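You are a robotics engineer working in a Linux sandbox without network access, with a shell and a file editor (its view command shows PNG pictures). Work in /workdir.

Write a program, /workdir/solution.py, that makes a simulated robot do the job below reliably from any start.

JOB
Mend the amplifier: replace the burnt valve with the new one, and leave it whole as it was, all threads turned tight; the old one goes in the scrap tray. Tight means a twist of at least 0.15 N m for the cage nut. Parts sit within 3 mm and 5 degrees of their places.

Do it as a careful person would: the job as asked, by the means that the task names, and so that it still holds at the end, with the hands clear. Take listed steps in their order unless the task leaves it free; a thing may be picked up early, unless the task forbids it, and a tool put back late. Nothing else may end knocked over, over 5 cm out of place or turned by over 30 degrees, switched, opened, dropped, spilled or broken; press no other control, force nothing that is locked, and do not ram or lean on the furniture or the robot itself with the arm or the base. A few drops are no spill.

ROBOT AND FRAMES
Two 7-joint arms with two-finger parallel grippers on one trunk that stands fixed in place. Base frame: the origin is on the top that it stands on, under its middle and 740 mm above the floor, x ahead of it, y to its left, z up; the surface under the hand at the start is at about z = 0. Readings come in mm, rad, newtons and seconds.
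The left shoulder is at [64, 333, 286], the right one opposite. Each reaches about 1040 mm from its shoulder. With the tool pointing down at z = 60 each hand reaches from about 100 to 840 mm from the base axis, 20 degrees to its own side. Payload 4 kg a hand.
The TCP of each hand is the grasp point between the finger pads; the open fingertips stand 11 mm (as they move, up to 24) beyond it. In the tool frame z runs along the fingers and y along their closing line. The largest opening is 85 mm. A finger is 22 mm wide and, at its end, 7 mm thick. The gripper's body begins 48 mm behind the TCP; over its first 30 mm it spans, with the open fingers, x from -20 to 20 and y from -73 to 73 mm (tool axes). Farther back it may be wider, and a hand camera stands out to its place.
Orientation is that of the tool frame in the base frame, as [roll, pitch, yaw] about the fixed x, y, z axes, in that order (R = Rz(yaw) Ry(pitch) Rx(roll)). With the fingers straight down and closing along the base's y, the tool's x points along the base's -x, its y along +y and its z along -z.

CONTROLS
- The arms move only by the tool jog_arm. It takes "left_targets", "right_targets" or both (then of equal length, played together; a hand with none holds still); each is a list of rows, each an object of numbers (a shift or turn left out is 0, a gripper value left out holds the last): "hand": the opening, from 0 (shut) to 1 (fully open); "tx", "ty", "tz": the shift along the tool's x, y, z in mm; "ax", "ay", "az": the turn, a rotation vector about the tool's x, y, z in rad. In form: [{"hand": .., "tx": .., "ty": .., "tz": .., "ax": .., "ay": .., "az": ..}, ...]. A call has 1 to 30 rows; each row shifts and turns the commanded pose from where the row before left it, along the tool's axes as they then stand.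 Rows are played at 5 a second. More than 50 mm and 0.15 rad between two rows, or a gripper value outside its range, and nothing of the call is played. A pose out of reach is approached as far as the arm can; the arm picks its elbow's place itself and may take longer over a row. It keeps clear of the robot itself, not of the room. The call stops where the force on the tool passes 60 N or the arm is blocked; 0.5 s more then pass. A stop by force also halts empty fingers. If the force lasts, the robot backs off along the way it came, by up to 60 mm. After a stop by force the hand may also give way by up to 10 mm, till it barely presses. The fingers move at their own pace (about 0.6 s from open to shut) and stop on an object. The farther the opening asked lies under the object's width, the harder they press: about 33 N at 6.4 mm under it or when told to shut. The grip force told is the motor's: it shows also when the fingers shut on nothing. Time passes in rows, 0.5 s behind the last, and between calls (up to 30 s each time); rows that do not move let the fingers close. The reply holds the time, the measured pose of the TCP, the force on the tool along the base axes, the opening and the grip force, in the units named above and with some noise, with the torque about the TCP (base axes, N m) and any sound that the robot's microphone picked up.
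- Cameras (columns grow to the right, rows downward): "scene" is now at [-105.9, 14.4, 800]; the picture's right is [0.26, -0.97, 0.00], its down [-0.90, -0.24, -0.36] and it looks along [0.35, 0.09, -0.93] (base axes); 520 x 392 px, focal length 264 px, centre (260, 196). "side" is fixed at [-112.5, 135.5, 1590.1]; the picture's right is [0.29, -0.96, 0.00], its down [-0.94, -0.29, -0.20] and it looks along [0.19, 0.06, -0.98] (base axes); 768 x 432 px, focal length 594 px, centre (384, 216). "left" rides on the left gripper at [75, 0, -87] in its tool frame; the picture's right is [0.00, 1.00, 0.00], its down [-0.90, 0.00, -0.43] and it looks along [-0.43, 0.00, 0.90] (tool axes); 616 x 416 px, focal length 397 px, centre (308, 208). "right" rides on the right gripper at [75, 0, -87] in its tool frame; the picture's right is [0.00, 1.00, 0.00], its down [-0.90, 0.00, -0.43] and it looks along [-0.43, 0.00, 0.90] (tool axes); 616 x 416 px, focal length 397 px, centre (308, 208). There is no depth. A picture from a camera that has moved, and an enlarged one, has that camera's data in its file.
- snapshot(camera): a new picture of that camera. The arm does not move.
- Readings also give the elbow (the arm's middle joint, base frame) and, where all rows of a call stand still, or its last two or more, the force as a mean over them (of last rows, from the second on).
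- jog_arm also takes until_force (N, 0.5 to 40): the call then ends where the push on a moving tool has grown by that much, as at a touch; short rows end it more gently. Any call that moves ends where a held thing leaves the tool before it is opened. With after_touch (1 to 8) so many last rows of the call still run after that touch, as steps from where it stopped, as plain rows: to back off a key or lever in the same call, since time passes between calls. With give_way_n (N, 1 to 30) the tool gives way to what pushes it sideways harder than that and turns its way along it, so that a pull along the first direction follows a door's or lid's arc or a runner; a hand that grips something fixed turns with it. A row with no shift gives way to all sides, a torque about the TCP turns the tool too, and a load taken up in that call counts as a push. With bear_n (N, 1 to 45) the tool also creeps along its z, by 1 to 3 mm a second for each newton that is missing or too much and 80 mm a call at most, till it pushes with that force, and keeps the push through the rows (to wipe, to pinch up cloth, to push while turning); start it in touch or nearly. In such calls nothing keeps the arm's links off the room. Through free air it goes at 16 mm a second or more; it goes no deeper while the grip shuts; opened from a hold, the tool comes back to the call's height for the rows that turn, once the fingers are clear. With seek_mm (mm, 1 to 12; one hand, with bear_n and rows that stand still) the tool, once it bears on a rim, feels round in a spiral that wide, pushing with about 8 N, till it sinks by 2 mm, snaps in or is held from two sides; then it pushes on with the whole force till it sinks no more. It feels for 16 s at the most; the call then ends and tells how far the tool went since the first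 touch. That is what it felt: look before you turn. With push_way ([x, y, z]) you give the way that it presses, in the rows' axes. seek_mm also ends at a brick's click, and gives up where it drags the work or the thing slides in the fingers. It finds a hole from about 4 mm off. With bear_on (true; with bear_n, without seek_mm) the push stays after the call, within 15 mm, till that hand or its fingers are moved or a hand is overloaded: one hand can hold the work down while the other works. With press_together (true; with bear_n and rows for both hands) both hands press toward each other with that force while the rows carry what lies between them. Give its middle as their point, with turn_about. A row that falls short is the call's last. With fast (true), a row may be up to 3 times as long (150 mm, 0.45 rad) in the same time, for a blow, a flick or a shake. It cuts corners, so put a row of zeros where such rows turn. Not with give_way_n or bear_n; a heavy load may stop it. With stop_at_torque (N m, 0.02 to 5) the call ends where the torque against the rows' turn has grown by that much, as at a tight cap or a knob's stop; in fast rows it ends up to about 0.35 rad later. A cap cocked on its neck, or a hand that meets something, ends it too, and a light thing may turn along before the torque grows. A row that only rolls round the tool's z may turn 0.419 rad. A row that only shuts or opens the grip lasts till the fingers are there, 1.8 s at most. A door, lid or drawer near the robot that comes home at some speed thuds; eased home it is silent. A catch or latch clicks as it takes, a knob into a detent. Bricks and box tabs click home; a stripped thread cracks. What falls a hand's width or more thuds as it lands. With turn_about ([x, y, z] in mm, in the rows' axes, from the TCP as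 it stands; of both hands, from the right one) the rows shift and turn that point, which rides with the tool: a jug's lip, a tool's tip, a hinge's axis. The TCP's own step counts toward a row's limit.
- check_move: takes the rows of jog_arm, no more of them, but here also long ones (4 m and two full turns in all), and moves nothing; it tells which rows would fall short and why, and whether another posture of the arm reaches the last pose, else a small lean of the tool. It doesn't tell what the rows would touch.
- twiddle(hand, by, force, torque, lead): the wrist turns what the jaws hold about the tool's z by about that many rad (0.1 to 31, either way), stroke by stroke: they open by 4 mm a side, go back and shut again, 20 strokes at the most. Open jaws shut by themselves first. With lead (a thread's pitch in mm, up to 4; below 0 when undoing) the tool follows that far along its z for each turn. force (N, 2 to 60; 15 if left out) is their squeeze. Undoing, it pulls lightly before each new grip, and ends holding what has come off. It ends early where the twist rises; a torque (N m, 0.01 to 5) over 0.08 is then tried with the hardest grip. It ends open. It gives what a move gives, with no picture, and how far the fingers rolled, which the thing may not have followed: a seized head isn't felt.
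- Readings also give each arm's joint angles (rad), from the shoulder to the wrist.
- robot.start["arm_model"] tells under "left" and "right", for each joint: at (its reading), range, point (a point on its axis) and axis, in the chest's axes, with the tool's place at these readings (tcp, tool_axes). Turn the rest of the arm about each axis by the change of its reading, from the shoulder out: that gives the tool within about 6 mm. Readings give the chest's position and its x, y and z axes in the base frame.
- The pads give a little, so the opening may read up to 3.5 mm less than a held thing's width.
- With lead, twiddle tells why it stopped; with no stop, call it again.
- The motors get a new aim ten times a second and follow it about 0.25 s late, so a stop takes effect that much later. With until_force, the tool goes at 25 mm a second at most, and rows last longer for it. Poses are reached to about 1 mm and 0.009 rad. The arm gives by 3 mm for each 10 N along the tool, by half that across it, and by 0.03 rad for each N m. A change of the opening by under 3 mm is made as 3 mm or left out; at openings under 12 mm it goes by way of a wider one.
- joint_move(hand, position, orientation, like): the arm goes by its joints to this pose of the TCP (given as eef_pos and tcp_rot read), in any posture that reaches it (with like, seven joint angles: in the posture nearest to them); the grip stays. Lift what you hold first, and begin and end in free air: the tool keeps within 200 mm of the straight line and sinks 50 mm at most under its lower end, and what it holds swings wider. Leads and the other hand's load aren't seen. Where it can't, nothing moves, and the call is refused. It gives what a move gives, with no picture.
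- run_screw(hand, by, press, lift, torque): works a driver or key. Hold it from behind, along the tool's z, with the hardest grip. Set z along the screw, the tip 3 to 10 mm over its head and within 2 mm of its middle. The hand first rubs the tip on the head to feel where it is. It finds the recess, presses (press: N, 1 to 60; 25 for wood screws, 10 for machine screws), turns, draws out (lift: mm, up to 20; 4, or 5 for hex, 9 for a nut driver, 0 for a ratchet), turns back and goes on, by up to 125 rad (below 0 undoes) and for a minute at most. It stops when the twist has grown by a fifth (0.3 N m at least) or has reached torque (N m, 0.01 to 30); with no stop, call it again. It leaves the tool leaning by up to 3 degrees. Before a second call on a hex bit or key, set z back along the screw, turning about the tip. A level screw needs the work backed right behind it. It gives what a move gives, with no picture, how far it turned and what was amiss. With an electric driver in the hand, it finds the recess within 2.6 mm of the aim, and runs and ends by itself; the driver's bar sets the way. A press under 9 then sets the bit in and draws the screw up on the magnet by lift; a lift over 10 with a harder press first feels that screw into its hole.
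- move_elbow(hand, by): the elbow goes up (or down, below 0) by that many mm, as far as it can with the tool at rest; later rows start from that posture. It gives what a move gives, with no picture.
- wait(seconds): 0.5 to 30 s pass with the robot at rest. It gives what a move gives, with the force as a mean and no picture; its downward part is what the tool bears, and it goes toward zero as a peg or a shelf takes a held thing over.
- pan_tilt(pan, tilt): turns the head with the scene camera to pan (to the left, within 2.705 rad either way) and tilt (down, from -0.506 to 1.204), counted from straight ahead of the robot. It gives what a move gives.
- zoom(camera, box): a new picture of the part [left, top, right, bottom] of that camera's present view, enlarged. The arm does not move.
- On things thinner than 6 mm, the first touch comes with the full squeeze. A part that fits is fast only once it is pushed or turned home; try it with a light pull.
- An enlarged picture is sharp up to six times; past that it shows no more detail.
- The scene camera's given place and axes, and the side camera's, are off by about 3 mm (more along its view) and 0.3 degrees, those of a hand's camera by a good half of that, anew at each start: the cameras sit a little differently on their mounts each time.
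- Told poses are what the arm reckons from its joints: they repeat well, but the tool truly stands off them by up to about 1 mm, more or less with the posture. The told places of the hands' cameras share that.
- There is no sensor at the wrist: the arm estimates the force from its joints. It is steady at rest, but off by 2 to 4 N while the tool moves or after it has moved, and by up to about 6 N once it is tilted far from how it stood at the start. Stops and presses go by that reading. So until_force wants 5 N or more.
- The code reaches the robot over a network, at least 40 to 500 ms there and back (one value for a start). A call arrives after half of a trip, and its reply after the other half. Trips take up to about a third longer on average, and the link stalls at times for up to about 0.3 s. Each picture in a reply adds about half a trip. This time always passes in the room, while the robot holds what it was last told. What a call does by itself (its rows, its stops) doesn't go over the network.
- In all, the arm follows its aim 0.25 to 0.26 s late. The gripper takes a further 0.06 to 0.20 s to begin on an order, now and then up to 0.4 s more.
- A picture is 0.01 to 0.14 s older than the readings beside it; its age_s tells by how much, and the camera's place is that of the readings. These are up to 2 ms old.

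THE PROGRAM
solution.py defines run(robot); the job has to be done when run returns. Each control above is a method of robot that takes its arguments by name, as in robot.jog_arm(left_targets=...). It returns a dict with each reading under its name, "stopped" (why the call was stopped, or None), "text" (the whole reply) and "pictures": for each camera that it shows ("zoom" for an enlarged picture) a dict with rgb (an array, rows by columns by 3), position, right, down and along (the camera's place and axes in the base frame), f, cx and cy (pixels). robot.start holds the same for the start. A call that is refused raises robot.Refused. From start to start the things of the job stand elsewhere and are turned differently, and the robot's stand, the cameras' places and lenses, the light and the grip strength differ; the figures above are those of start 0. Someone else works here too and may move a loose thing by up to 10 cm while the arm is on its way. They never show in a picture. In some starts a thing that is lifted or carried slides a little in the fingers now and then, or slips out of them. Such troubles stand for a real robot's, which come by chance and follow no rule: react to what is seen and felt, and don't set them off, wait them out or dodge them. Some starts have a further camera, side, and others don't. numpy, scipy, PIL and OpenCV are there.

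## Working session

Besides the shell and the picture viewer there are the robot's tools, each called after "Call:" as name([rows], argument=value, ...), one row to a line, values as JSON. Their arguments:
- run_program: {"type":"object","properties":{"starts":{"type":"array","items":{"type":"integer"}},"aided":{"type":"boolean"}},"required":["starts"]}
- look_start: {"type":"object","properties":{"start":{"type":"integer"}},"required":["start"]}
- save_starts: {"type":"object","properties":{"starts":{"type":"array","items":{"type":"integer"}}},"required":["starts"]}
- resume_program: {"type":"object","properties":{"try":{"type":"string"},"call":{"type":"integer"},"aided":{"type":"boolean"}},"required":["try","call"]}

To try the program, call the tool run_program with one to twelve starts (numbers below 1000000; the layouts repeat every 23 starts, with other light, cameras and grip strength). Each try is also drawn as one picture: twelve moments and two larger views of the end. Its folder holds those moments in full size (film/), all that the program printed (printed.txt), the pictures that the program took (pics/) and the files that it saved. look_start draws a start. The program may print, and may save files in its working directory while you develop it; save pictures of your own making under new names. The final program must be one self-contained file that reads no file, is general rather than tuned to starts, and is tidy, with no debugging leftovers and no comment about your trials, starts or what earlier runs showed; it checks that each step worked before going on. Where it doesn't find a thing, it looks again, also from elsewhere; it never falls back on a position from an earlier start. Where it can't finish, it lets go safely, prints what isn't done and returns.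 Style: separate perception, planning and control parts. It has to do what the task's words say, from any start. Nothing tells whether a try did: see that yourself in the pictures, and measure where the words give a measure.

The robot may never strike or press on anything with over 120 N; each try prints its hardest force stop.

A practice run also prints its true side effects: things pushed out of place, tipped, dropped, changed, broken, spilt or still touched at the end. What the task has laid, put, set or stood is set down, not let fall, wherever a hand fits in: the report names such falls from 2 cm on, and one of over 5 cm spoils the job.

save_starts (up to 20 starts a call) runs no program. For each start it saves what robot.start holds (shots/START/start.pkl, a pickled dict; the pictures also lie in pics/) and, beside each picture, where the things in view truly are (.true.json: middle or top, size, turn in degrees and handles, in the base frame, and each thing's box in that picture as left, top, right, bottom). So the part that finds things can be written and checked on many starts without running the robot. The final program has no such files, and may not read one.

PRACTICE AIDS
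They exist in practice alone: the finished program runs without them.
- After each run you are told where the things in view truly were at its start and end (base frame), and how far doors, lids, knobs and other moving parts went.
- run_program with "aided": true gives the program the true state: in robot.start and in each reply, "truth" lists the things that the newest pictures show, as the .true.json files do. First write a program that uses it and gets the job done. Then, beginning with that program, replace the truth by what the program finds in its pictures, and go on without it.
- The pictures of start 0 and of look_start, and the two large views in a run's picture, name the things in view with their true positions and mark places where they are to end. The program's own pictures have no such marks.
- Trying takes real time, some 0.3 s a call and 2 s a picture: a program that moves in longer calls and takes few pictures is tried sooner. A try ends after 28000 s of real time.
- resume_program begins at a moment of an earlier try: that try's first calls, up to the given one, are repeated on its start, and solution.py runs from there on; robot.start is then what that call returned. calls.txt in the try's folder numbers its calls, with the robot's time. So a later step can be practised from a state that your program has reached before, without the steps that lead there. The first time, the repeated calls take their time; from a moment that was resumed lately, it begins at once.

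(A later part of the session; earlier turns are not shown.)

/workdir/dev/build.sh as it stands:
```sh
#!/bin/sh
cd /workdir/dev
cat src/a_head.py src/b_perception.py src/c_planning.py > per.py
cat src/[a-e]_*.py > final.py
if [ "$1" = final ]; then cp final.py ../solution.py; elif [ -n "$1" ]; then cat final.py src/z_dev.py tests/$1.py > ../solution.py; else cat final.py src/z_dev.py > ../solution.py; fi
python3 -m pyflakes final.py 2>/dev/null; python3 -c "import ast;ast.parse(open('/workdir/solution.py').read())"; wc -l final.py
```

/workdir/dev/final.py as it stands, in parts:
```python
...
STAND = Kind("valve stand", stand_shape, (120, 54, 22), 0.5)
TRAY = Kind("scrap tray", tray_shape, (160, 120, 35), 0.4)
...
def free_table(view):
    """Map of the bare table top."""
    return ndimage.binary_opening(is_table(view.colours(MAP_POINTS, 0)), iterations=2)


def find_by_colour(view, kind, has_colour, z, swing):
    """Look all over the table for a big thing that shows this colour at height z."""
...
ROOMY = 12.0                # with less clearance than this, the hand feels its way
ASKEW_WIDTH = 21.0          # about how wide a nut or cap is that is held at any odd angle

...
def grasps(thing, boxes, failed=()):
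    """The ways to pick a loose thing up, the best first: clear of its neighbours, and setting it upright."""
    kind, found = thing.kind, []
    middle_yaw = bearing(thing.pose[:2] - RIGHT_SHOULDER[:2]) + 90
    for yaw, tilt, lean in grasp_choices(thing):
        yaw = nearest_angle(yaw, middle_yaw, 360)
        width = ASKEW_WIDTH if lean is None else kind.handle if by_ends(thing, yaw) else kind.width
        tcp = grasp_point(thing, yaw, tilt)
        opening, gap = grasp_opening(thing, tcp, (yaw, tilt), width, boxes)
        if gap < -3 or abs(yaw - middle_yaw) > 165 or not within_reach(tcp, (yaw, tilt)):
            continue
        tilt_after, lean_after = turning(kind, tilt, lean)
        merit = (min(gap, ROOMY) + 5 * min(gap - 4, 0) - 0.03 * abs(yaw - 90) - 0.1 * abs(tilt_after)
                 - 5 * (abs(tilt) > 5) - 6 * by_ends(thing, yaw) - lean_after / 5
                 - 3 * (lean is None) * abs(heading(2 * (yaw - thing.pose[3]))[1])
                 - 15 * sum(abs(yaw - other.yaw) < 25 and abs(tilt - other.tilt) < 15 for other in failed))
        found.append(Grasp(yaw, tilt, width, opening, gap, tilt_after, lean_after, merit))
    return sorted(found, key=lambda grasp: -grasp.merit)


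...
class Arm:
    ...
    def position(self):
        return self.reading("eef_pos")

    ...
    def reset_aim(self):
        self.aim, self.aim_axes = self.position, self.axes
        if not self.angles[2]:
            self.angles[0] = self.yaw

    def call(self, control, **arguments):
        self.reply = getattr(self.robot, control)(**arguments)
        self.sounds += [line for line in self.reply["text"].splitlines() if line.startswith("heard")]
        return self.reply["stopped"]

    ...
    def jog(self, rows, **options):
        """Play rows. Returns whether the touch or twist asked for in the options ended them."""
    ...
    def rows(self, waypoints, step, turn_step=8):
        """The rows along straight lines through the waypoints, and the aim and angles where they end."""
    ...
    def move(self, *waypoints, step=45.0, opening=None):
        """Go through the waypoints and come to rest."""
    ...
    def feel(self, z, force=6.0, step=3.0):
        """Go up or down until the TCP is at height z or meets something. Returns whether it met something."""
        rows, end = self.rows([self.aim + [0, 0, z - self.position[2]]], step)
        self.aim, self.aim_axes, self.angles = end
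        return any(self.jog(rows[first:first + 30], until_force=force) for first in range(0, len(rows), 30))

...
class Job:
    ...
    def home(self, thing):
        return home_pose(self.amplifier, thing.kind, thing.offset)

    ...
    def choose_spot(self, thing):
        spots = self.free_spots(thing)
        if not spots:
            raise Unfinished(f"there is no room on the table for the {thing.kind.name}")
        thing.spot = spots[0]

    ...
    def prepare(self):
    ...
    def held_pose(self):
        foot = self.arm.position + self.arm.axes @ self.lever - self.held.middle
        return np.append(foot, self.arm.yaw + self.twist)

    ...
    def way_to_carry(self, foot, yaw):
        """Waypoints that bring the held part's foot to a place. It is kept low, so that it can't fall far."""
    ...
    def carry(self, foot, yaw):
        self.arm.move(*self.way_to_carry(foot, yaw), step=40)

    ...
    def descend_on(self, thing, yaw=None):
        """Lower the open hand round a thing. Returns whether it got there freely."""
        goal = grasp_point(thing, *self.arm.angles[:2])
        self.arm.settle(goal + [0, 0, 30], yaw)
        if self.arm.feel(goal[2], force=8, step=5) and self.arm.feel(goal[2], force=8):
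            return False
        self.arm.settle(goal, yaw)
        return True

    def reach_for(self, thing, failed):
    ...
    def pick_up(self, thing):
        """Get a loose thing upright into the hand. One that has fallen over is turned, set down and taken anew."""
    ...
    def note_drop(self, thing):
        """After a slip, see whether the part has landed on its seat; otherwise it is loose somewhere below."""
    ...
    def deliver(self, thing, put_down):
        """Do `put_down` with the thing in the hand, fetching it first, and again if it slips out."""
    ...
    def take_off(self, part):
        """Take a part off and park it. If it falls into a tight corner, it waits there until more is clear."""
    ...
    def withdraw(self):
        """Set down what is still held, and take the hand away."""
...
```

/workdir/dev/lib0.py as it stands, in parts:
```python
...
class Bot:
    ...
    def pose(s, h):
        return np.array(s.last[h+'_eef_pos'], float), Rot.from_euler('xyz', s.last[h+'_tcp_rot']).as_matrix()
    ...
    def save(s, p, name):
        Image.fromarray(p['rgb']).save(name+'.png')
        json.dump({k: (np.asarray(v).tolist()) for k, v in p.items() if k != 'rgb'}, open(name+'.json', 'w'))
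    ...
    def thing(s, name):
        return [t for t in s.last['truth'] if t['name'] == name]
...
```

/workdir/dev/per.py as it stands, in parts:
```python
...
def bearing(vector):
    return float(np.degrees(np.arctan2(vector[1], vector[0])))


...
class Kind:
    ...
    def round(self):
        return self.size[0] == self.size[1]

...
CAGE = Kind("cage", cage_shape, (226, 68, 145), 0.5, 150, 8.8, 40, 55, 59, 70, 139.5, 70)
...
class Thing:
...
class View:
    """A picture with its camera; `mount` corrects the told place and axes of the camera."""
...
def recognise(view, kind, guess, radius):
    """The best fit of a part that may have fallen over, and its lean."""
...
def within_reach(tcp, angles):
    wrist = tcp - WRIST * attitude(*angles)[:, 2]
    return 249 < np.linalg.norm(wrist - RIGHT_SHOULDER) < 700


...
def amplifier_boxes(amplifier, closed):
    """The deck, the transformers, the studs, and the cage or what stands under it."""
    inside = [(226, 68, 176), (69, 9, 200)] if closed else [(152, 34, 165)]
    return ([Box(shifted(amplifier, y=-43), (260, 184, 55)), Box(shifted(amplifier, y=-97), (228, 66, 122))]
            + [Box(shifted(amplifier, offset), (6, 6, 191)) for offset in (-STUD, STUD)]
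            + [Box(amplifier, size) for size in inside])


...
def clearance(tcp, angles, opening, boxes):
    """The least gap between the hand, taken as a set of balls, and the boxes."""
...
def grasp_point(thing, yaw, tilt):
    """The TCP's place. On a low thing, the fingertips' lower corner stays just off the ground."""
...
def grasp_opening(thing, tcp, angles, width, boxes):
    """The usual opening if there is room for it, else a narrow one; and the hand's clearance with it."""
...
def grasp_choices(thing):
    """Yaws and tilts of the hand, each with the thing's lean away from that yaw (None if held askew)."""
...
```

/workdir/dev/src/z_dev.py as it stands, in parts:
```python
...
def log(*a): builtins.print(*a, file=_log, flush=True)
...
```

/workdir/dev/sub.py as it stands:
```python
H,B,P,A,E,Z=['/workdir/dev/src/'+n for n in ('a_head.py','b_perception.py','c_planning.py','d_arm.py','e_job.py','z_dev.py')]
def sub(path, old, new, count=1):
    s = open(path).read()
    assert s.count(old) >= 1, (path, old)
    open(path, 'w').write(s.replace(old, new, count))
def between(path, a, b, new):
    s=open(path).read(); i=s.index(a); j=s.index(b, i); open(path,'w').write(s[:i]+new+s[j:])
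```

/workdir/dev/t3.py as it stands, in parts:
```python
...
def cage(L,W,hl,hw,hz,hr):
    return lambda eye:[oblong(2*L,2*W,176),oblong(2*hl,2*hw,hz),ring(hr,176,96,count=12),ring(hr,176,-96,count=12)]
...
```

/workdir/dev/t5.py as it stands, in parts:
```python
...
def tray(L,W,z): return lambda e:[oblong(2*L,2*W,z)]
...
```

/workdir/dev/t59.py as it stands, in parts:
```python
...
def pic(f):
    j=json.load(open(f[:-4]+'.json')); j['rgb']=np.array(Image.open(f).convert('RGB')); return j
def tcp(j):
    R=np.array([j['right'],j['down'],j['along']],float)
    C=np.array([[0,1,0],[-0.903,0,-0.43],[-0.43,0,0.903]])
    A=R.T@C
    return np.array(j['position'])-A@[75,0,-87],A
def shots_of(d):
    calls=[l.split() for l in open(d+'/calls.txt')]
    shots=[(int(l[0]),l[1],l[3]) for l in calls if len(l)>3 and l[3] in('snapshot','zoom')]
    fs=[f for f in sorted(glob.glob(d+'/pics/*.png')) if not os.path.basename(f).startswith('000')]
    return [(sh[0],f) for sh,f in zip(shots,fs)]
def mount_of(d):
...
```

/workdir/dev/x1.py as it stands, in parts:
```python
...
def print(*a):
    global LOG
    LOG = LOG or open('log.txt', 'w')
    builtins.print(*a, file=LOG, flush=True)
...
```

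View /workdir/runs/056_start237/film.png

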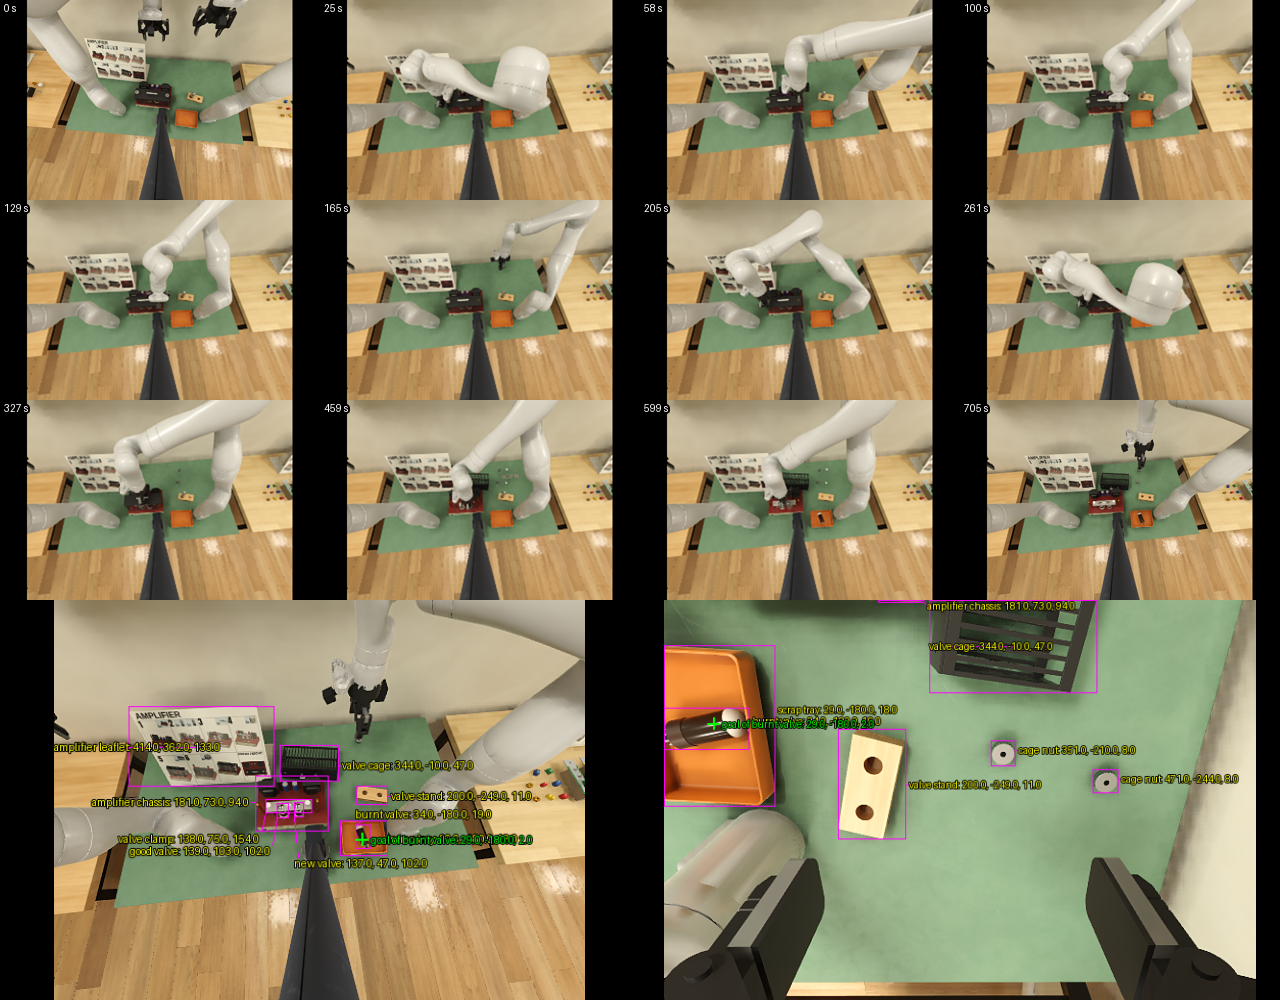

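```bash
cd /workdir/runs && for d in 056_start2*; do echo $d waits $(grep -c " wait" $d/calls.txt) twiddles $(grep -c twiddle $d/calls.txt); done; tail -32 056_start237/calls.txt | cut -c1-260; ls 056_start237/pics | tail -14; cat ../dev/t59.py | head -60
```

```text
056_start236 waits 0 twiddles 2
056_start237 waits 1 twiddles 0
056_start238 waits 0 twiddles 2
056_start239 waits 0 twiddles 2
056_start240 waits 3 twiddles 2
056_start241 waits 0 twiddles 2
056_start242 waits 0 twiddles 2
056_start243 waits 0 twiddles 2
056_start244 waits 0 twiddles 2
056_start245 waits 0 twiddles 2
056_start246 waits 0 twiddles 2
056_start247 waits 0 twiddles 2
325 654.0 s snapshot
326 655.4 s jog_arm
327 655.5 s snapshot
328 657.3 s jog_arm
329 662.5 s jog_arm
330 662.6 s snapshot
331 663.8 s jog_arm
332 665.2 s jog_arm
333 666.4 s jog_arm
334 667.5 s jog_arm
335 668.7 s jog_arm
336 671.9 s jog_arm
337 671.9 s snapshot
338 673.2 s jog_arm
339 674.3 s jog_arm
340 675.5 s jog_arm
341 676.7 s jog_arm
342 677.8 s jog_arm
343 679.0 s jog_arm
344 680.1 s jog_arm
345 681.9 s jog_arm
346 683.3 s jog_arm
347 684.4 s jog_arm
348 685.4 s jog_arm
349 687.0 s jog_arm
350 687.0 s check_move
351 689.4 s jog_arm
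352 689.4 s snapshot
353 698.2 s check_move
354 700.0 s jog_arm
355 700.1 s snapshot
356 705.1 s jog_arm
365_right.json
365_right.png
369_right.json
369_right.png
371_right.json
371_right.png
374_right.json
374_right.png
382_right.json
382_right.png
397_right.json
397_right.png
400_right.json
400_right.png
import json, glob, os, sys, numpy as np
from PIL import Image
from per import *
np.set_printoptions(precision=1,suppress=True,linewidth=160)
def pic(f):
    j=json.load(open(f[:-4]+'.json')); j['rgb']=np.array(Image.open(f).convert('RGB')); return j
def tcp(j):
    R=np.array([j['right'],j['down'],j['along']],float)
    C=np.array([[0,1,0],[-0.903,0,-0.43],[-0.43,0,0.903]])
    A=R.T@C
    return np.array(j['position'])-A@[75,0,-87],A
def shots_of(d):
    calls=[l.split() for l in open(d+'/calls.txt')]
    shots=[(int(l[0]),l[1],l[3]) for l in calls if len(l)>3 and l[3] in('snapshot','zoom')]
    fs=[f for f in sorted(glob.glob(d+'/pics/*.png')) if not os.path.basename(f).startswith('000')]
    return [(sh[0],f) for sh,f in zip(shots,fs)]
def mount_of(d):
    S=shots_of(d)
    sc=View(pic(S[0][1]))
    amp=find_by_colour(sc,AMPLIFIER,is_dark,130,180)
    fit=locate(View(pic(S[1][1])),closed_cage_shape,amp,25,5)
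    places=[home_pose(fit.pose,NUT,o) for o in (STUD,-STUD)]
    sightings=[]
    for k in range(6):
        v=View(pic(S[2+k][1])); nut=locate(v,nut_shape,places[k//3],8)
        bore=refine(v,bore_shape,nut.pose,[3,3,0,0]).pose
        sightings.append((v.picture,k//3,v.project(bore[:3]+[0,0,15])))
    mount,(a,b)=calibrate(sightings,[p[:2] for p in places])
    return mount,np.array([*(a+b)/2,0,bearing(a-b)])
if __name__=='__main__':
    d='/workdir/runs/052_start233'
    mount,amp=mount_of(d); print(mount,amp,home_pose(amp,NUT,-STUD))
    S=dict(shots_of(d))
    j=pic(S[453]); p,A=tcp(j); v=View(j,mount)
    f=locate(v,nut_shape,np.array([*p[:2],0,90]),6); print('table',p,f)
    nut=Thing(NUT)
    lever=A.T@(f.pose[:3]+nut.middle-p)
    for c in (456,463):
        j=pic(S[c]); p,A=tcp(j); v=View(j,mount); yaw=bearing(A[:,0])
        g=np.append(p+A@lever-nut.middle,90)
        sunk=locate_height(v,nut_shape,g,12,4)
        f=locate_held(v,nut,g,yaw)
        print(c,'tcp',p,'guess',g,'\n   sunk',sunk,'\n   held',f,'\n   refine only',refine(v,nut_shape,g,[1,0.1,3,0.2]))
        if f.support>=0.8*NUT.support: lever=A.T@(f.pose[:3]+nut.middle-p)
```

```bash
cd /workdir/dev && grep -n -B6 -A16 " wait" ../runs/056_start237/calls.txt | cut -c1-80 | tr '\n' ';'; cat > t71.py <<'EOF'
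from t59 import *
import cv2
d='/workdir/runs/056_start237'
mount,amp=mount_of(d); print(mount,amp)
S=shots_of(d)
w=[int(l.split()[0]) for l in open(d+'/calls.txt') if ' wait' in l][0]
sel=[s for s in S if w-8<s[0]<w+22][:7]+S[-2:]
tiles=[]
for c,f in sel:
    j=pic(f); p,A=tcp(j); print(c,os.path.basename(f),p,round(bearing(A[:,0])))
    t=cv2.resize(j['rgb'],(462,312)).copy(); cv2.putText(t,str(c),(5,20),0,0.7,(255,255,0),2); tiles.append(t)
while len(tiles)%3: tiles.append(tiles[0]*0)
Image.fromarray(np.vstack([np.hstack(tiles[i:i+3]) for i in range(0,len(tiles),3)])).save('f237.png')
EOF
python3 t71.py
```

```text
121-121 321.9 s jog_arm;122-122 323.1 s jog_arm;123-123 324.2 s jog_arm;124-124 325.4 s jog_arm;125-125 327.0 s jog_arm;126-126 331.1 s jog_arm;127:127 332.2 s wait;128-128 332.3 s check_move;129-129 334.2 s jog_arm;130-130 334.3 s snapshot;131-131 343.2 s check_move;132-132 345.6 s jog_arm;133-133 345.6 s snapshot;134-134 348.3 s check_move;135-135 352.1 s jog_arm;136-136 352.1 s snapshot;137-137 359.1 s jog_arm;138-138 359.1 s snapshot;139-139 360.4 s jog_arm;140-140 362.4 s jog_arm;141-141 363.5 s jog_arm;142-142 364.7 s jog_arm;143-143 365.9 s jog_arm;[ 1.5 -0.8  1.1 -0.  -0.  -0. ] [138.7  74.7   0.   88.1]
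130 163_right.png [464.8  -5.7 291.7] 90
133 167_right.png [279.5  -0.3 240. ] 81
136 170_right.png [279.8  -0.5 239.6] -9
138 172_right.png [136.9  11.2 213.4] 88
148 183_right.png [ 468.9 -309.1   57.8] 90
352 397_right.png [280.6  27.5 290.5] 90
355 400_right.png [280.    0.1 239.4] 81
```

View /workdir/dev/f237.png

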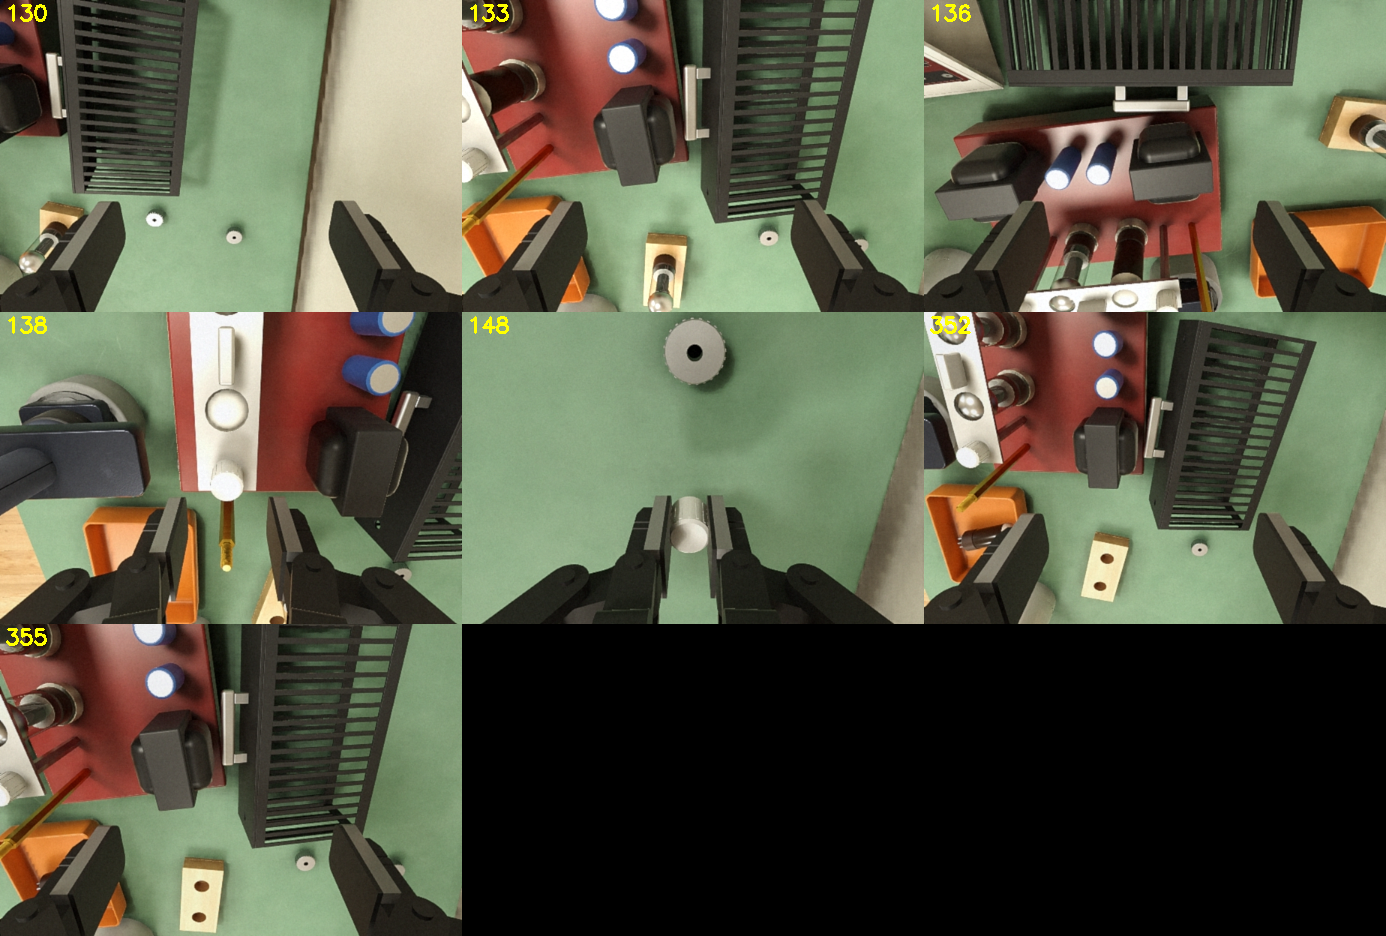

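```bash
cd /workdir/dev && cat > t72.py <<'EOF'
from t59 import *
d='/workdir/runs/056_start237'
mount,amp=mount_of(d)
S=dict(shots_of(d))
for c in (133,136,355):
    v=View(pic(S[c]),mount)
    fit,lean=recognise(v,CAGE,np.array([280,0,0,81.]),20); print(c,fit,np.round(lean,1))
t=Thing(CAGE,fit.pose,lean)
boxes=amplifier_boxes(amp,False)
print('handle',t.pose[:3]+t.middle)
for yaw,tilt,l in grasp_choices(t):
    tcp=grasp_point(t,yaw,tilt)
    op,gap=grasp_opening(t,tcp,(yaw,tilt),70,boxes)
    print(round(yaw),tilt,tcp,op,[round(clearance(tcp,(yaw,tilt),op,[b]),1) for b in boxes],within_reach(tcp,(yaw,tilt)))
print([ (b.pose,b.size) for b in boxes[:2]])
EOF
python3 t72.py; grep -l "toppl\|cage" tests/* ; ls tests
```

```text
133 Fit(pose=array([276.6,  18.6,   0. ,  78.1]), support=np.float64(0.29333333333333333), merit=np.int64(-31)) 0
136 Fit(pose=array([279.8,   2.1, -78. ,  80.5]), support=np.float64(0.8513513513513513), merit=np.int64(52)) [ -2.2 -79.3]
355 Fit(pose=array([278.9,  -1. , -82.6, -98.9]), support=np.float64(0.7685185185185185), merit=np.int64(58)) [ 0.1 79.7]
handle [278.9  -1.   56.9]
-189 0 [278.9  -1.   61.4] 85.0 [np.float64(-7.0), np.float64(-9.7), np.float64(46.3), np.float64(131.0), np.float64(24.3)] True
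-189 -12 [278.   -0.8  61.3] 85.0 [np.float64(-7.0), np.float64(-20.0), np.float64(24.4), np.float64(110.4), np.float64(4.5)] True
-189 12 [279.8  -1.1  61.3] 85.0 [np.float64(-6.3), np.float64(-4.1), np.float64(66.6), np.float64(156.3), np.float64(48.5)] True
-9 0 [278.9  -1.   61.4] 85.0 [np.float64(-7.0), np.float64(-9.7), np.float64(84.7), np.float64(166.6), np.float64(67.0)] True
-9 -12 [279.8  -1.1  61.3] 85.0 [np.float64(-6.3), np.float64(-4.1), np.float64(105.3), np.float64(173.5), np.float64(88.9)] True
-9 12 [278.   -0.8  61.3] 85.0 [np.float64(-7.0), np.float64(-20.0), np.float64(63.7), np.float64(152.9), np.float64(43.9)] True
[(array([181.7,  73.2,   0. ,  88.1]), (260, 184, 55)), (array([235.6,  71.4,   0. ,  88.1]), (228, 66, 122))]
tests/cage.py
cage.py
drop.py
hand.py
offstud.py
slip.py
wall.py
```

```bash
cd /workdir/dev && cat tests/cage.py && cat src/z_dev.py && sed -n 1,12p ../runs/056_start240/calls.txt >/dev/null; grep -n -B1 -A1 " wait" ../runs/056_start240/calls.txt | tr '\n' ';'
```

```text
def _test(robot):
    job = Job(robot); arm = job.arm
    arm.angles[0] = 10; arm.reset_aim()
    def tell(what):
        arm.call('wait', seconds=1.0)
        r = robot.snapshot(camera='scene')
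        t = [t for t in r['truth'] if t['name'] == 'valve cage' and 'centre' in t]
        print(what, 'w', arm.width, 'g', arm.reading('finger_force'), 'M', np.round(arm.reading('moment'), 2).tolist(), 'F', arm.reading('ft_force'), 'tilt', t[0]['tilt'] if t else None, t[0]['centre'] if t else None)
    tell('start')
    w = arm.width
    arm.jog([{'hand': (w - 2.5) / 85}]); tell('relaxed')
    arm.rise(137, step=10); tell('lifted')
    arm.jog([{'hand': 0}]); tell('shut')
    arm.jog([{'hand': (w - 1.5) / 85}]); tell('relaxed more')
    arm.move([*arm.aim, arm.angles[0], -25]); tell('tilted')
    arm.jog([{'hand': 0}]); tell('shut')
    arm.jog([{'hand': (w - 0.5) / 85}]); tell('relaxed yet more')
_run = _test


# ---------------- development logging ----------------
import builtins, json, functools, traceback
np.set_printoptions(precision=1, suppress=True, linewidth=220)
_log = open('log.txt', 'w'); _state = dict(truth=[], n=0, job=None, clock=0, depth=0)
def log(*a): builtins.print(*a, file=_log, flush=True)
def _near(name, X):
    c = [t for t in _state['truth'] if name in t['name'] and 'centre' in t]
    if not c: return None
    t = min(c, key=lambda t: np.linalg.norm(np.array([*t['centre'][:2], t['foot_top_z'][0]])-X[:3]))
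    return np.array([*t['centre'][:2], t['foot_top_z'][0]])-X[:3], t['tilt']
class _Robot:
    def __init__(s, r): s.r = r; s.start = r.start; s.Refused = r.Refused; s.n = 0
    def __getattr__(s, name):
        def f(**k):
            s.n += 1
            try: r = getattr(s.r, name)(**k)
            except s.Refused as e: log('  REFUSED', name, e); raise
            if 'truth' in r: _state['truth'] = r['truth']
            if 'right_eef_pos' in r and name != 'check_move':
                _state['clock'] = r['clock']; g = lambda k: np.array(r['right_'+k])
                extra = [l for l in r['text'].split('\n') if not l.startswith(('left_', 'right_', 'chest', 'head', 'clock', 'stopped')) and 'joints allow' not in l]
                log(f"  #{s.n} [{r['clock']}] {name} {len(k.get('right_targets', []))}{[x for x in k if 'targets' not in x] or ''} p={g('eef_pos')} F={g('ft_force')} Mz={g('moment')[2]} w={g('gripper_width')} g={g('finger_force')} q={g('joint angles')}", (r['stopped'] or '')[:110], extra or '')
            elif name == 'check_move': log(f'  #{s.n} check_move', {k: v for k, v in r.items() if 'short' in k}, r['text'][:200].replace('\n', ' | '))
            else:
                _state['n'] += 1; log(f'  #{s.n} {name}', k, 'pic', _state['n'])
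                p = list(r['pictures'].values())[0]; d = {k: np.asarray(v).tolist() for k, v in p.items() if k != 'rgb'}; j = _state['job']
                d.update(truth=r.get('truth', []), mount=j.mount.tolist(), tcp=j.arm.position.tolist(), R=j.arm.axes.tolist(), width=j.arm.width, amp=None if j.amplifier is None else j.amplifier.tolist())
                from PIL import Image
                Image.fromarray(p['rgb']).save(f"s{_state['n']:03d}.png"); json.dump(d, open(f"s{_state['n']:03d}.json", 'w'))
            return r
        return f
def _fmt(x):
    if isinstance(x, Thing): return f'<{x.kind.name} {x.pose} lean={x.lean}>'
    if isinstance(x, Grasp): return 'Grasp'+str(np.array(x, float))
    if isinstance(x, Kind): return x.name
    if isinstance(x, View): return 'view'
    if isinstance(x, Fit): return f'{x.pose} s={x.support:.2f}'
    if callable(x): return getattr(x, '__name__', 'f')
    if isinstance(x, (tuple, list)): return '('+', '.join(_fmt(y) for y in x)+')'
    if isinstance(x, float): return f'{x:.2f}'
    return str(x)
_NAMES = dict(nut_shape='cage nut', cap_shape='clamp cap', clamp_shape='valve clamp', cage_shape='valve cage', valve_shape='new valve', tray_shape='scrap tray')
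def _wrap_fit(f):
    def g(view, shape, guess, *a):
        r = f(view, shape, guess, *a); t = _near(_NAMES.get(shape.__name__, '??'), r.pose)
        log(f"FIT {f.__name__} pic{_state['n']} {shape.__name__} {_fmt(a[:2])} d={r.pose-guess} -> {_fmt(r)}", f'truth-fit={t[0]} tilt {t[1]}' if t else ''); return r
    return g
_locate, _recognise = locate, recognise
locate, locate_height = _wrap_fit(locate), _wrap_fit(locate_height)
_locate_held = locate_held
def locate_held(view, thing, guess, yaw):
    r = _locate_held(view, thing, guess, yaw); t = _near(_NAMES.get(thing.shape.__name__, '??'), r.pose)
    log(f"HELD {thing.kind.name} d={r.pose-guess} -> {_fmt(r)}", f'truth-fit={t[0]} tilt {t[1]}' if t else ''); return r
def recognise(view, kind, guess, radius):
    global locate
    keep, locate = locate, _locate
    try: r = _recognise(view, kind, guess, radius)
    finally: locate = keep
    t = _near({CLAMP: 'valve clamp', CAGE: 'valve cage', VALVE: ' valve'}.get(kind, kind.name), r[0].pose)
    if r[0].support > 0.6 or view.mm_per_pixel(guess) < 0.7: log(f"REC pic{_state['n']} {kind.name} -> {_fmt(r[0])} m={r[0].merit:.0f} lean={r[1]}", f'truth-fit={t[0]} tilt {t[1]}' if t else '')
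    return r
def _wrap(name, f):
    @functools.wraps(f)
    def g(*a, **k):
        args = a[1:] if isinstance(a[0], Job) else a[:1]
        log(f"CALL {name} {_fmt(args)[:150]}")
        try: r = f(*a, **k)
        except Exception as e: log('RAISE', name, type(e).__name__, e); raise
        j = _state['job']
        if r is not None or j.held: log(f'RET {name}', _fmt(r)[:150] if r is not None else '', f'held={j.held_pose()} lever={j.lever}' if j.held else '')
        return r
    return g
for _n in 'take_off put_in scrap_burnt_valve measure_amplifier find sightings identify reach_for set_right note_drop choose_spot pick_up set_down take_hold enter press push_home touch_top screw_down go_over_tray lay_in_tray check_home withdraw unscrew pull_out check_hold'.split():
    if hasattr(Job, _n): setattr(Job, _n, _wrap(_n, getattr(Job, _n)))
for _n in 'find_burnt_side'.split(): globals()[_n] = _wrap(_n, globals()[_n])
_init = Job.__init__
def _job_init(s, robot): _state['job'] = s; _init(s, robot)
Job.__init__ = _job_init
_run = run
def run(robot):
    try: _run(_Robot(robot))
    except Exception: log(traceback.format_exc()); raise
    j = _state['job']; log('END', _state['clock'], 'mount', j.mount[:3], np.degrees(j.mount[3:])*10, 'amp', j.amplifier)
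257-257 513.1 s jog_arm;258:258 514.3 s wait;259-259 514.5 s check_move;--;368-368 670.6 s jog_arm;369:369 671.8 s wait;370-370 671.9 s check_move;--;412-412 733.2 s jog_arm;413:413 734.4 s wait;414-414 734.5 s check_move;
```

```bash
cd /workdir/dev && cat tests/drop.py | head -60; cat > e16.py <<'EOF'
from sub import *
sub(P,'''        if gap < -3 or abs(yaw - middle_yaw) > 165 or not within_reach(tcp, (yaw, tilt)):
''','''        if gap < -3 - SHALLOW * thing.toppled or abs(yaw - middle_yaw) > 165 or not within_reach(tcp, (yaw, tilt)):
''')
sub(P,'''ASKEW_WIDTH = 21.0 ''','''SHALLOW = 8.0               # how much less deeply a toppled part may be gripped, if its handle lies on something
ASKEW_WIDTH = 21.0 ''')
sub(E,'''        """Lower the open hand round a thing. Returns whether it got there freely."""
''','''        """Lower the open hand round a thing. Returns whether it got deep enough."""
''')
sub(E,'''        if self.arm.feel(goal[2], force=8, step=5) and self.arm.feel(goal[2], force=8):
            return False
''','''        if self.arm.feel(goal[2], force=8, step=5) and self.arm.feel(goal[2], force=8):
            if not thing.toppled or self.arm.position[2] > goal[2] + SHALLOW:
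                return False
            goal[2] = self.arm.position[2] + 4
''')
EOF
python3 e16.py
cat > mk237.py <<'EOF'
from t59 import *
import pickle,base64,zlib
d='/workdir/runs/056_start237'
mount,amp=mount_of(d); sc=View(pic(shots_of(d)[0][1]))
st=dict(mount=mount.tolist(),amp=amp.tolist(),free=free_table(sc).tolist(),tray=find_by_colour(sc,TRAY,is_orange,20,90).tolist(),stand=find_by_colour(sc,STAND,is_wood,22,90).tolist())
blob=base64.b64encode(zlib.compress(json.dumps(st).encode())).decode()
open('tests/r237.py','w').write(f'''
import base64, zlib
_st = {{k: np.array(v) for k, v in json.loads(zlib.decompress(base64.b64decode("{blob}"))).items()}}
def _prepare(s):
    s.arm.angles[0] = 90; s.arm.reset_aim()
    s.mount, s.amplifier, s.free, s.tray.pose = _st['mount'], _st['amp'], _st['free'], _st['tray']
    s.new_valve.pose = np.array([208, -220, 10, 0.])
    s.loose = [s.tray, Thing(STAND, _st['stand']), s.new_valve]
    for part in sorted(s.parts, key=lambda part: -part.kind.size[0]):
        part.pose = s.home(part); s.choose_spot(part)
    for nut in s.parts[:2]:
        nut.pose = nut.spot.copy(); s.loose.append(nut)
    s.cage.pose, s.cage.lean = np.array([465, -6, 0, 90.]), None; s.loose.append(s.cage)
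def _steps(s): return [("state", lambda: _prepare(s)), ("cage off", s.take_off, s.cage), ("cage on", s.put_in, s.cage)]
Job.steps = _steps
''')
EOF
python3 mk237.py && ./build.sh r237 && awk 'length>120' final.py
```

```text
# ---------------- development test: let a part fall on purpose, then recover it ----------------
WHICH = 'nut'
def _let_fall(job, thing, rng, k):
    arm = job.arm
    share = rng.uniform(0.3, 0.8) if k % 2 else rng.uniform(0.0, 0.3)
    home = job.home(thing)
    place = home[:2] + share * (thing.spot[:2] - home[:2]) + rng.normal(0, 25, 2)
    hang = job.tcp_height(0)
    foot = low_route(np.r_[place, 0], np.r_[place + 1, 0], thing.kind, hang, job.boxes())[0, 2] - hang
    tilt = rng.choice([0, 35, 50]) if foot < 60 else 0
    if not thing.kind.round: tilt = 0
    arm.travel([*place, foot + hang + 10], [90, tilt], height=max(CRUISE, 212 + hang))
    log('TEST drop', thing.kind.name, 'at', place, 'foot', foot, 'tilt', tilt)
    run_ = 45 * (thing.spot[:2] - home[:2]) / apart(thing.spot, home)
    arm.held_width = None
    arm.move(arm.aim + [*run_, 0], step=10, opening=thing.kind.opening)
    arm.call('wait', seconds=1.5)
    job.note_drop(thing)
def _test(robot):
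    job = Job(robot); rng = np.random.default_rng(int(abs(robot.start['right_eef_pos'][1]) * 10 + robot.start['pictures']['scene']['f'] * 100))
    job.prepare()
    count = dict(nut=1, cap=4, clamp=6, valve=6)[WHICH]
    for part in job.parts[:count]: job.take_off(part)
    thing = job.parts[count - 1]
    for k in range(1, 5):
        try: job.pick_up(thing); _let_fall(job, thing, rng, k); job.take_off(thing)
        except Unfinished as e:
            print('FAILED', k, e, [(t['centre'], t['tilt']) for t in _state['truth'] if t['name'] == thing.kind.name]); log('TEST failed'); break
        print('ok', k); log('TEST ok')
    job.withdraw()
_run = _test
1852 final.py
```

Call:
resume_program(try="056_start237", call=127, aided=true)

```text
start 237: the program ran to its end; ended at 474 s after 80 calls; force stops 0; side effects: none; picture: runs/057_start237/film.png
truly, at the start (base frame, mm): amplifier chassis middle [181.0, 73.0, 94.0], turned -92.0 degrees; valve cage middle [138.0, 75.0, 128.0], turned -92.0 degrees; new valve middle [208.0, -220.0, 55.0], turned 165.0 degrees; cage nut middle [141.0, 170.0, 184.0], turned -92.0 degrees; cage nut middle [135.0, -21.0, 184.0], turned -92.0 degrees; scrap tray top [29.0, -180.0, 2.0], turned -93.0 degrees; amplifier leaflet middle [414.0, 362.0, 133.0], turned -93.0 degrees
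truly, at the end (base frame, mm): amplifier chassis middle [181.0, 73.0, 94.0], turned -92.0 degrees; valve cage middle [138.0, 74.0, 128.0], turned -92.0 degrees; new valve middle [208.0, -220.0, 55.0], turned 165.0 degrees; cage nut middle [351.0, -210.0, 8.0], turned 127.0 degrees; cage nut middle [471.0, -244.0, 8.0], turned 19.0 degrees; scrap tray top [29.0, -180.0, 2.0], turned -93.0 degrees; valve stand middle [200.0, -249.0, 11.0], turned -105.0 degrees; scrap tray middle [29.0, -180.0, 18.0], turned -93.0 degrees; amplifier leaflet middle [414.0, 362.0, 133.0], turned -93.0 degrees
The amplifier is mended.
```

```bash
cd /workdir/runs/057_start237 && grep -v "check_move\|^FIT" log.txt | sed -E 's/ q=\[[^]]*\]//' | cut -c1-230 | sed -n 1,62p
```

```text
CALL choose_spot (<cage [138.7  74.7  55.   88.1] lean=0>)
CALL choose_spot (<clamp [138.7  74.7 143.   88.1] lean=0>)
CALL choose_spot (<cage nut [135.4 -21.3 176.   88.1] lean=0>)
CALL choose_spot (<cage nut [141.9 170.6 176.   88.1] lean=0>)
CALL choose_spot (<clamp cap [136.5  10.7 146.   88.1] lean=0>)
CALL choose_spot (<clamp cap [140.9 138.6 146.   88.1] lean=0>)
CALL take_off (<cage [465.  -6.   0.  90.] lean=None>)
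CALL pick_up (<cage [465.  -6.   0.  90.] lean=None>)
CALL find (<cage [465.  -6.   0.  90.] lean=None>)
  #2 [336.3] jog_arm 8 p=[465.   19.  289.8] F=[-1.2  0.8  1.6] Mz=-0.05 w=85.3 g=0.1  
CALL sightings (<cage [465.  -6.   0.  90.] lean=None>)
  #3 snapshot {'camera': 'right'} pic 1
REC pic1 cage -> [278.8   0.  -81.5 -98.6] s=0.81 m=69 lean=(-1.1728832292946194, 79.59555793861145) truth-fit=[ 65.2 -10.   81.5] tilt 79
RET sightings (([278.8   0.  -81.5 -98.6] s=0.81, (-1.17, 79.60))) 
CALL identify (<cage [278.8   0.  -81.5 -98.6] lean=(-1.1728832292946194, 79.59555793861145)>)
  #5 [347.9] jog_arm 9 p=[279.   -0.4 239.7] F=[-1.3  1.   1.5] Mz=-0.2 w=85.3 g=0.1  
  #6 snapshot {'camera': 'right'} pic 2
REC pic2 cage -> [279.   -0.1 -82.5 -99. ] s=0.77 m=58 lean=(-0.31963308367910037, 79.65038998412874) truth-fit=[65.  -9.9 82.5] tilt 79
RET identify True 
CALL reach_for (<cage [279.   -0.1 -82.5 -99. ] lean=(-0.31963308367910037, 79.65038998412874)>, ())
  #8 [355.2] jog_arm 17 p=[279.6   0.1 250. ] F=[-1.   0.6  0.3] Mz=-0.12 w=85.3 g=0.0  
  #9 [361.8] jog_arm 16['until_force'] p=[279.2   0.7  96.2] F=[-0.9  2.6  0.7] Mz=-0.15 w=85.3 g=0.0  
RET reach_for Grasp[171.   12.   70.   85.   -6.2   0.    0.  -70.4] 
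  #10 [363.2] jog_arm 3 p=[280.1  -1.2  91.5] F=[-1.2  2.7  1.1] Mz=-0.13 w=85.3 g=0.1  
  #11 [364.3] jog_arm 3 p=[280.3   0.1  91.5] F=[-1.1  2.   0.7] Mz=-0.03 w=85.3 g=0.1  
  #12 [366.6] jog_arm 7['until_force'] p=[280.1  -0.   65.4] F=[-1.6  1.8  2.7] Mz=-0.05 w=85.3 g=0.4 stopped in row 7 (right hand): the force on the tool changed by as much as was asked; the commanded pose now l 
  #13 [367.9] jog_arm 2['until_force'] p=[280.2  -0.3  65. ] F=[-1.4  0.8  2. ] Mz=-0.13 w=85.3 g=0.6 stopped in row 2 (right hand): the force on the tool changed by as much as was asked; the commanded pose now l 
  #14 [369.0] jog_arm 3 p=[280.1  -0.2  68.5] F=[-1.1  0.8  0. ] Mz=0.01 w=85.3 g=0.1  
  #15 [370.2] jog_arm 3 p=[280.   -0.3  69.6] F=[-0.8  0.9 -0.3] Mz=-0.15 w=85.3 g=0.2  
CALL take_hold (<cage [279.   -0.1 -82.5 -99. ] lean=(-0.31963308367910037, 79.65038998412874)>, 70)
  #16 [371.8] jog_arm 1 p=[279.7  -3.4  70.6] F=[-0.1 -4.2  2.8] Mz=-0.16 w=70.0 g=42.2  
RET take_hold True held=[279.   -0.1 -82.5 261. ] lever=[-1.6  3.2 13.5]
  #17 [373.9] jog_arm 1 p=[279.8  -3.6  70.6] F=[-1.3  1.1 -0.5] Mz=-0.1 w=70.0 g=22.0  
  #18 [377.3] jog_arm 14 p=[279.7  -0.1 182.2] F=[-0.8  1.3 -3.3] Mz=-0.16 w=70.0 g=22.4  
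CALL set_right (<cage [279.   -0.1 -82.5 -99. ] lean=0>, <cage [279.   -0.1 -82.5 -99. ] lean=(-0.31963308367910037, 79.65038998412874)>, Grasp[171.   12.   70.   85
CALL set_down (<cage [279.   -0.1 -82.5 -99. ] lean=0>, 180)
  #20 [381.8] jog_arm 18 p=[463.6 -32.6 181.8] F=[-0.4  1.  -1.6] Mz=-0.07 w=70.0 g=22.5  
  #21 snapshot {'camera': 'right'} pic 3
HELD cage d=[-0.7 -0.   1.2  0.1] -> [464.5 -29.4  30.  270.1] s=0.27 truth-fit=[23.5 -3.6 -6. ] tilt 19
  #22 [384.9] jog_arm 13['until_force'] p=[463.6 -33.1 158.1] F=[ 0.   1.3 -0.8] Mz=-0.06 w=70.0 g=21.8 stopped in row 11 (right hand): the force on the tool changed by as much as was asked; the commanded pose now  
  #23 [385.9] jog_arm 5['until_force'] p=[463.8 -33.  158.1] F=[ 0.2  1.6 -1.2] Mz=-0.07 w=70.0 g=21.3 stopped in row 3 (right hand): the force on the tool changed by as much as was asked; the commanded pose now l 
  #24 snapshot {'camera': 'right'} pic 4
HELD cage d=[ 1.5  0.  -1.1  0.1] -> [466.9 -29.7   4.  270.1] s=0.32 truth-fit=[21.1 -3.3 -4. ] tilt 18
  #25 [387.2] jog_arm 1 p=[463.8 -32.9 158.2] F=[-0.2  1.5  1. ] Mz=-0.15 w=82.7 g=0.0  
  #26 [388.9] jog_arm 5 p=[463.8 -32.7 197.9] F=[-0.2  1.5  0.5] Mz=-0.15 w=82.7 g=0.1  
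RET set_down True 
  #27 [393.7] jog_arm 21 p=[ 300.4 -150.6  330.4] F=[-0.7  1.3  1.4] Mz=-0.1 w=82.7 g=0.1  
  #28 [394.6] move_elbow 0['hand', 'by'] p=[ 300.5 -150.6  330.4] F=[-0.8  1.4  1.4] Mz=-0.1 w=82.7 g=0.0  ['right hand out of reach, approached as far as the arm can: row 1']
  #29 [397.1] joint_move 0['hand', 'position', 'like', 'orientation'] p=[ 300.5 -150.6  330.4] F=[-0.7  1.4  1.4] Mz=-0.09 w=82.7 g=0.0  
CALL find (<cage [465.4 -29.8   0.  270. ] lean=0>)
  #31 [399.8] jog_arm 10 p=[465.4 -29.1 240.1] F=[-0.5  1.4  0.7] Mz=-0.16 w=85.3 g=0.0  
  #32 snapshot {'camera': 'right'} pic 5
  #34 [401.9] jog_arm 6 p=[464.7  -5.1 289.4] F=[-0.6  0.5  1.1] Mz=-0.11 w=85.3 g=0.1  
CALL sightings (<cage [465.4 -29.8   0.  270. ] lean=0>)
  #35 snapshot {'camera': 'right'} pic 6
REC pic6 cage -> [511.5 -32.9   0.   90.2] s=0.90 m=68 lean=0 truth-fit=[-0.5 -0.1 -0. ] tilt 0
RET sightings (([511.5 -32.9   0.   90.2] s=0.90, 0)) 
CALL identify (<cage [511.5 -32.9   0.   90.2] lean=0>)
  #37 [413.3] jog_arm 16 p=[512.1 -33.1 240. ] F=[-1.   1.   1.1] Mz=-0.23 w=85.3 g=0.1  
  #38 snapshot {'camera': 'right'} pic 7
REC pic7 cage -> [512.1 -33.2  -0.   90.1] s=0.85 m=64 lean=0 truth-fit=[-1.1  0.2  0. ] tilt 0
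RET identify True 
```

View /workdir/runs/057_start237/film.png

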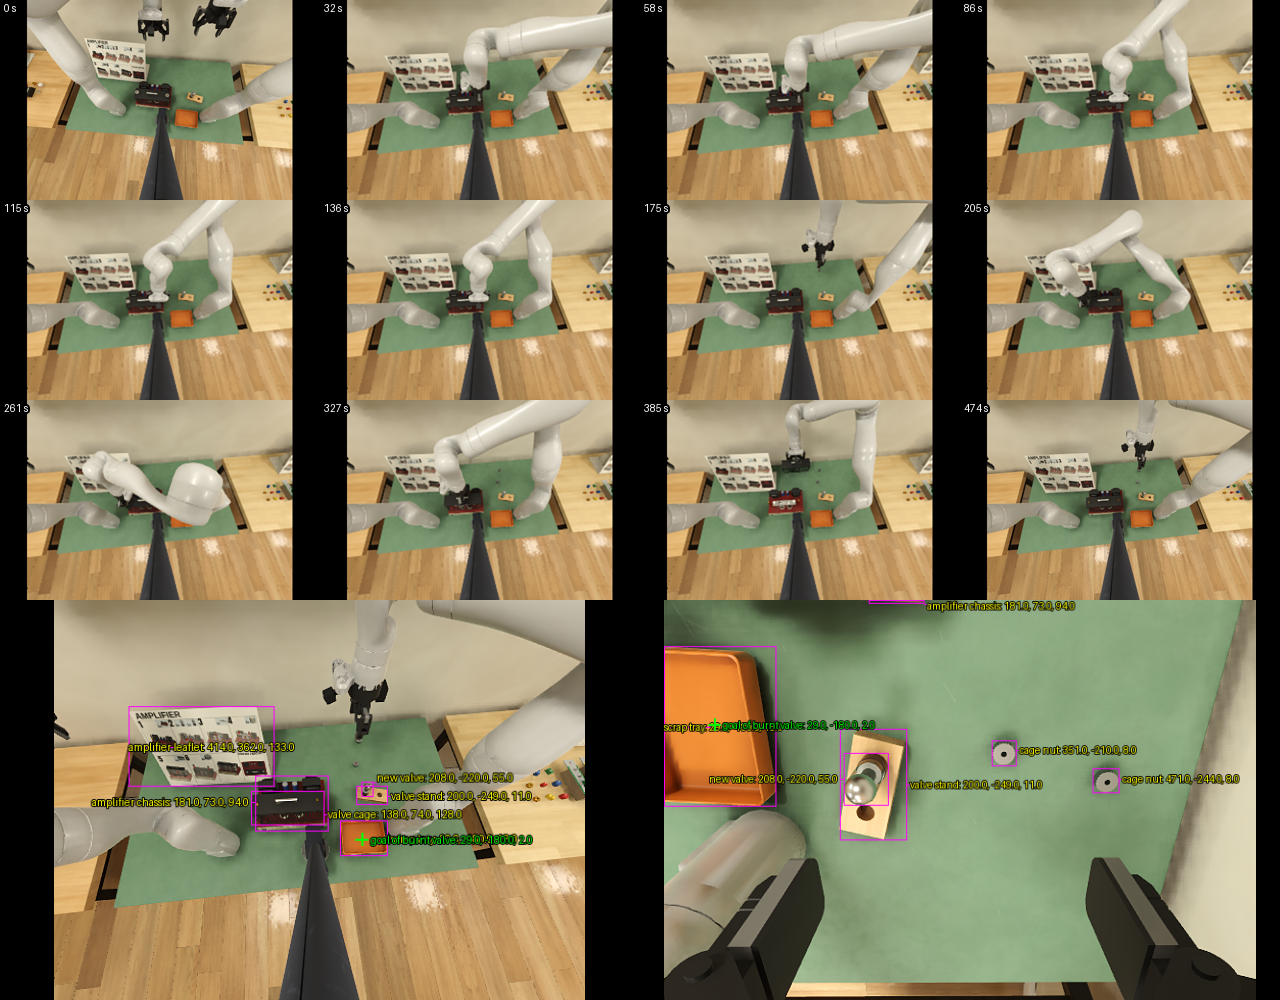

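```bash
cd /workdir/dev && cat > tests/cagedrop.py <<'EOF'

# test: the cage is let go somewhere on its way between the amplifier and its parking place
def _let_fall(job, rng, outward):
    arm, cage = job.arm, job.cage
    home = job.home(cage)
    ends = [np.array([*home[:2], 200.]), cage.spot[:3] + [0, 0, 30]]
    first, last = ends if outward else ends[::-1]
    job.carry(first, 90)
    way = np.array([w[:3] for w in job.way_to_carry(last, 90)][:-1])
    share = rng.uniform(0.2, 0.75)
    k = int(round((share if outward else 1 - share) * (len(way) - 2)))
    arm.move(*way[:k + 1], step=40)
    log('TEST drop at', job.held_pose(), 'outward', outward)
    arm.held_width = None
    arm.jog([{'hand': 0.35}] + arm.rows(list(way[k + 1:k + 3]), 40)[0]); arm.reset_aim()
    arm.call('wait', seconds=1.5)
    t = [(t['centre'], t['tilt']) for t in job.robot.pan_tilt(pan=0, tilt=1.2).get('truth', []) if t['name'] == 'valve cage' and 'centre' in t]
    print('drop', np.round(job.held_pose()[:3]), t, end=' ')
    job.note_drop(cage)
def _test(robot):
    job = Job(robot); rng = np.random.default_rng(int(abs(robot.start['right_eef_pos'][1]) * 10 + robot.start['pictures']['scene']['f'] * 100))
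    job.prepare()
    for part in job.parts[:3]: job.take_off(part)
    for k in range(1, 5):
        try:
            try: job.pick_up(job.cage); _let_fall(job, rng, k % 2)
            except Dropped: job.note_drop(job.cage); print('own slip', end=' ')
            job.deliver(job.cage, job.set_down)
        except Unfinished as e:
            print('FAILED', k, e, [(t['centre'], t['tilt']) for t in _state['truth'] if t['name'] == 'valve cage' and 'centre' in t]); log('TEST failed'); break
        print('ok', k); log('TEST ok')
    job.withdraw()
_run = _test
EOF
./build.sh cagedrop
```

```text
1852 final.py
```

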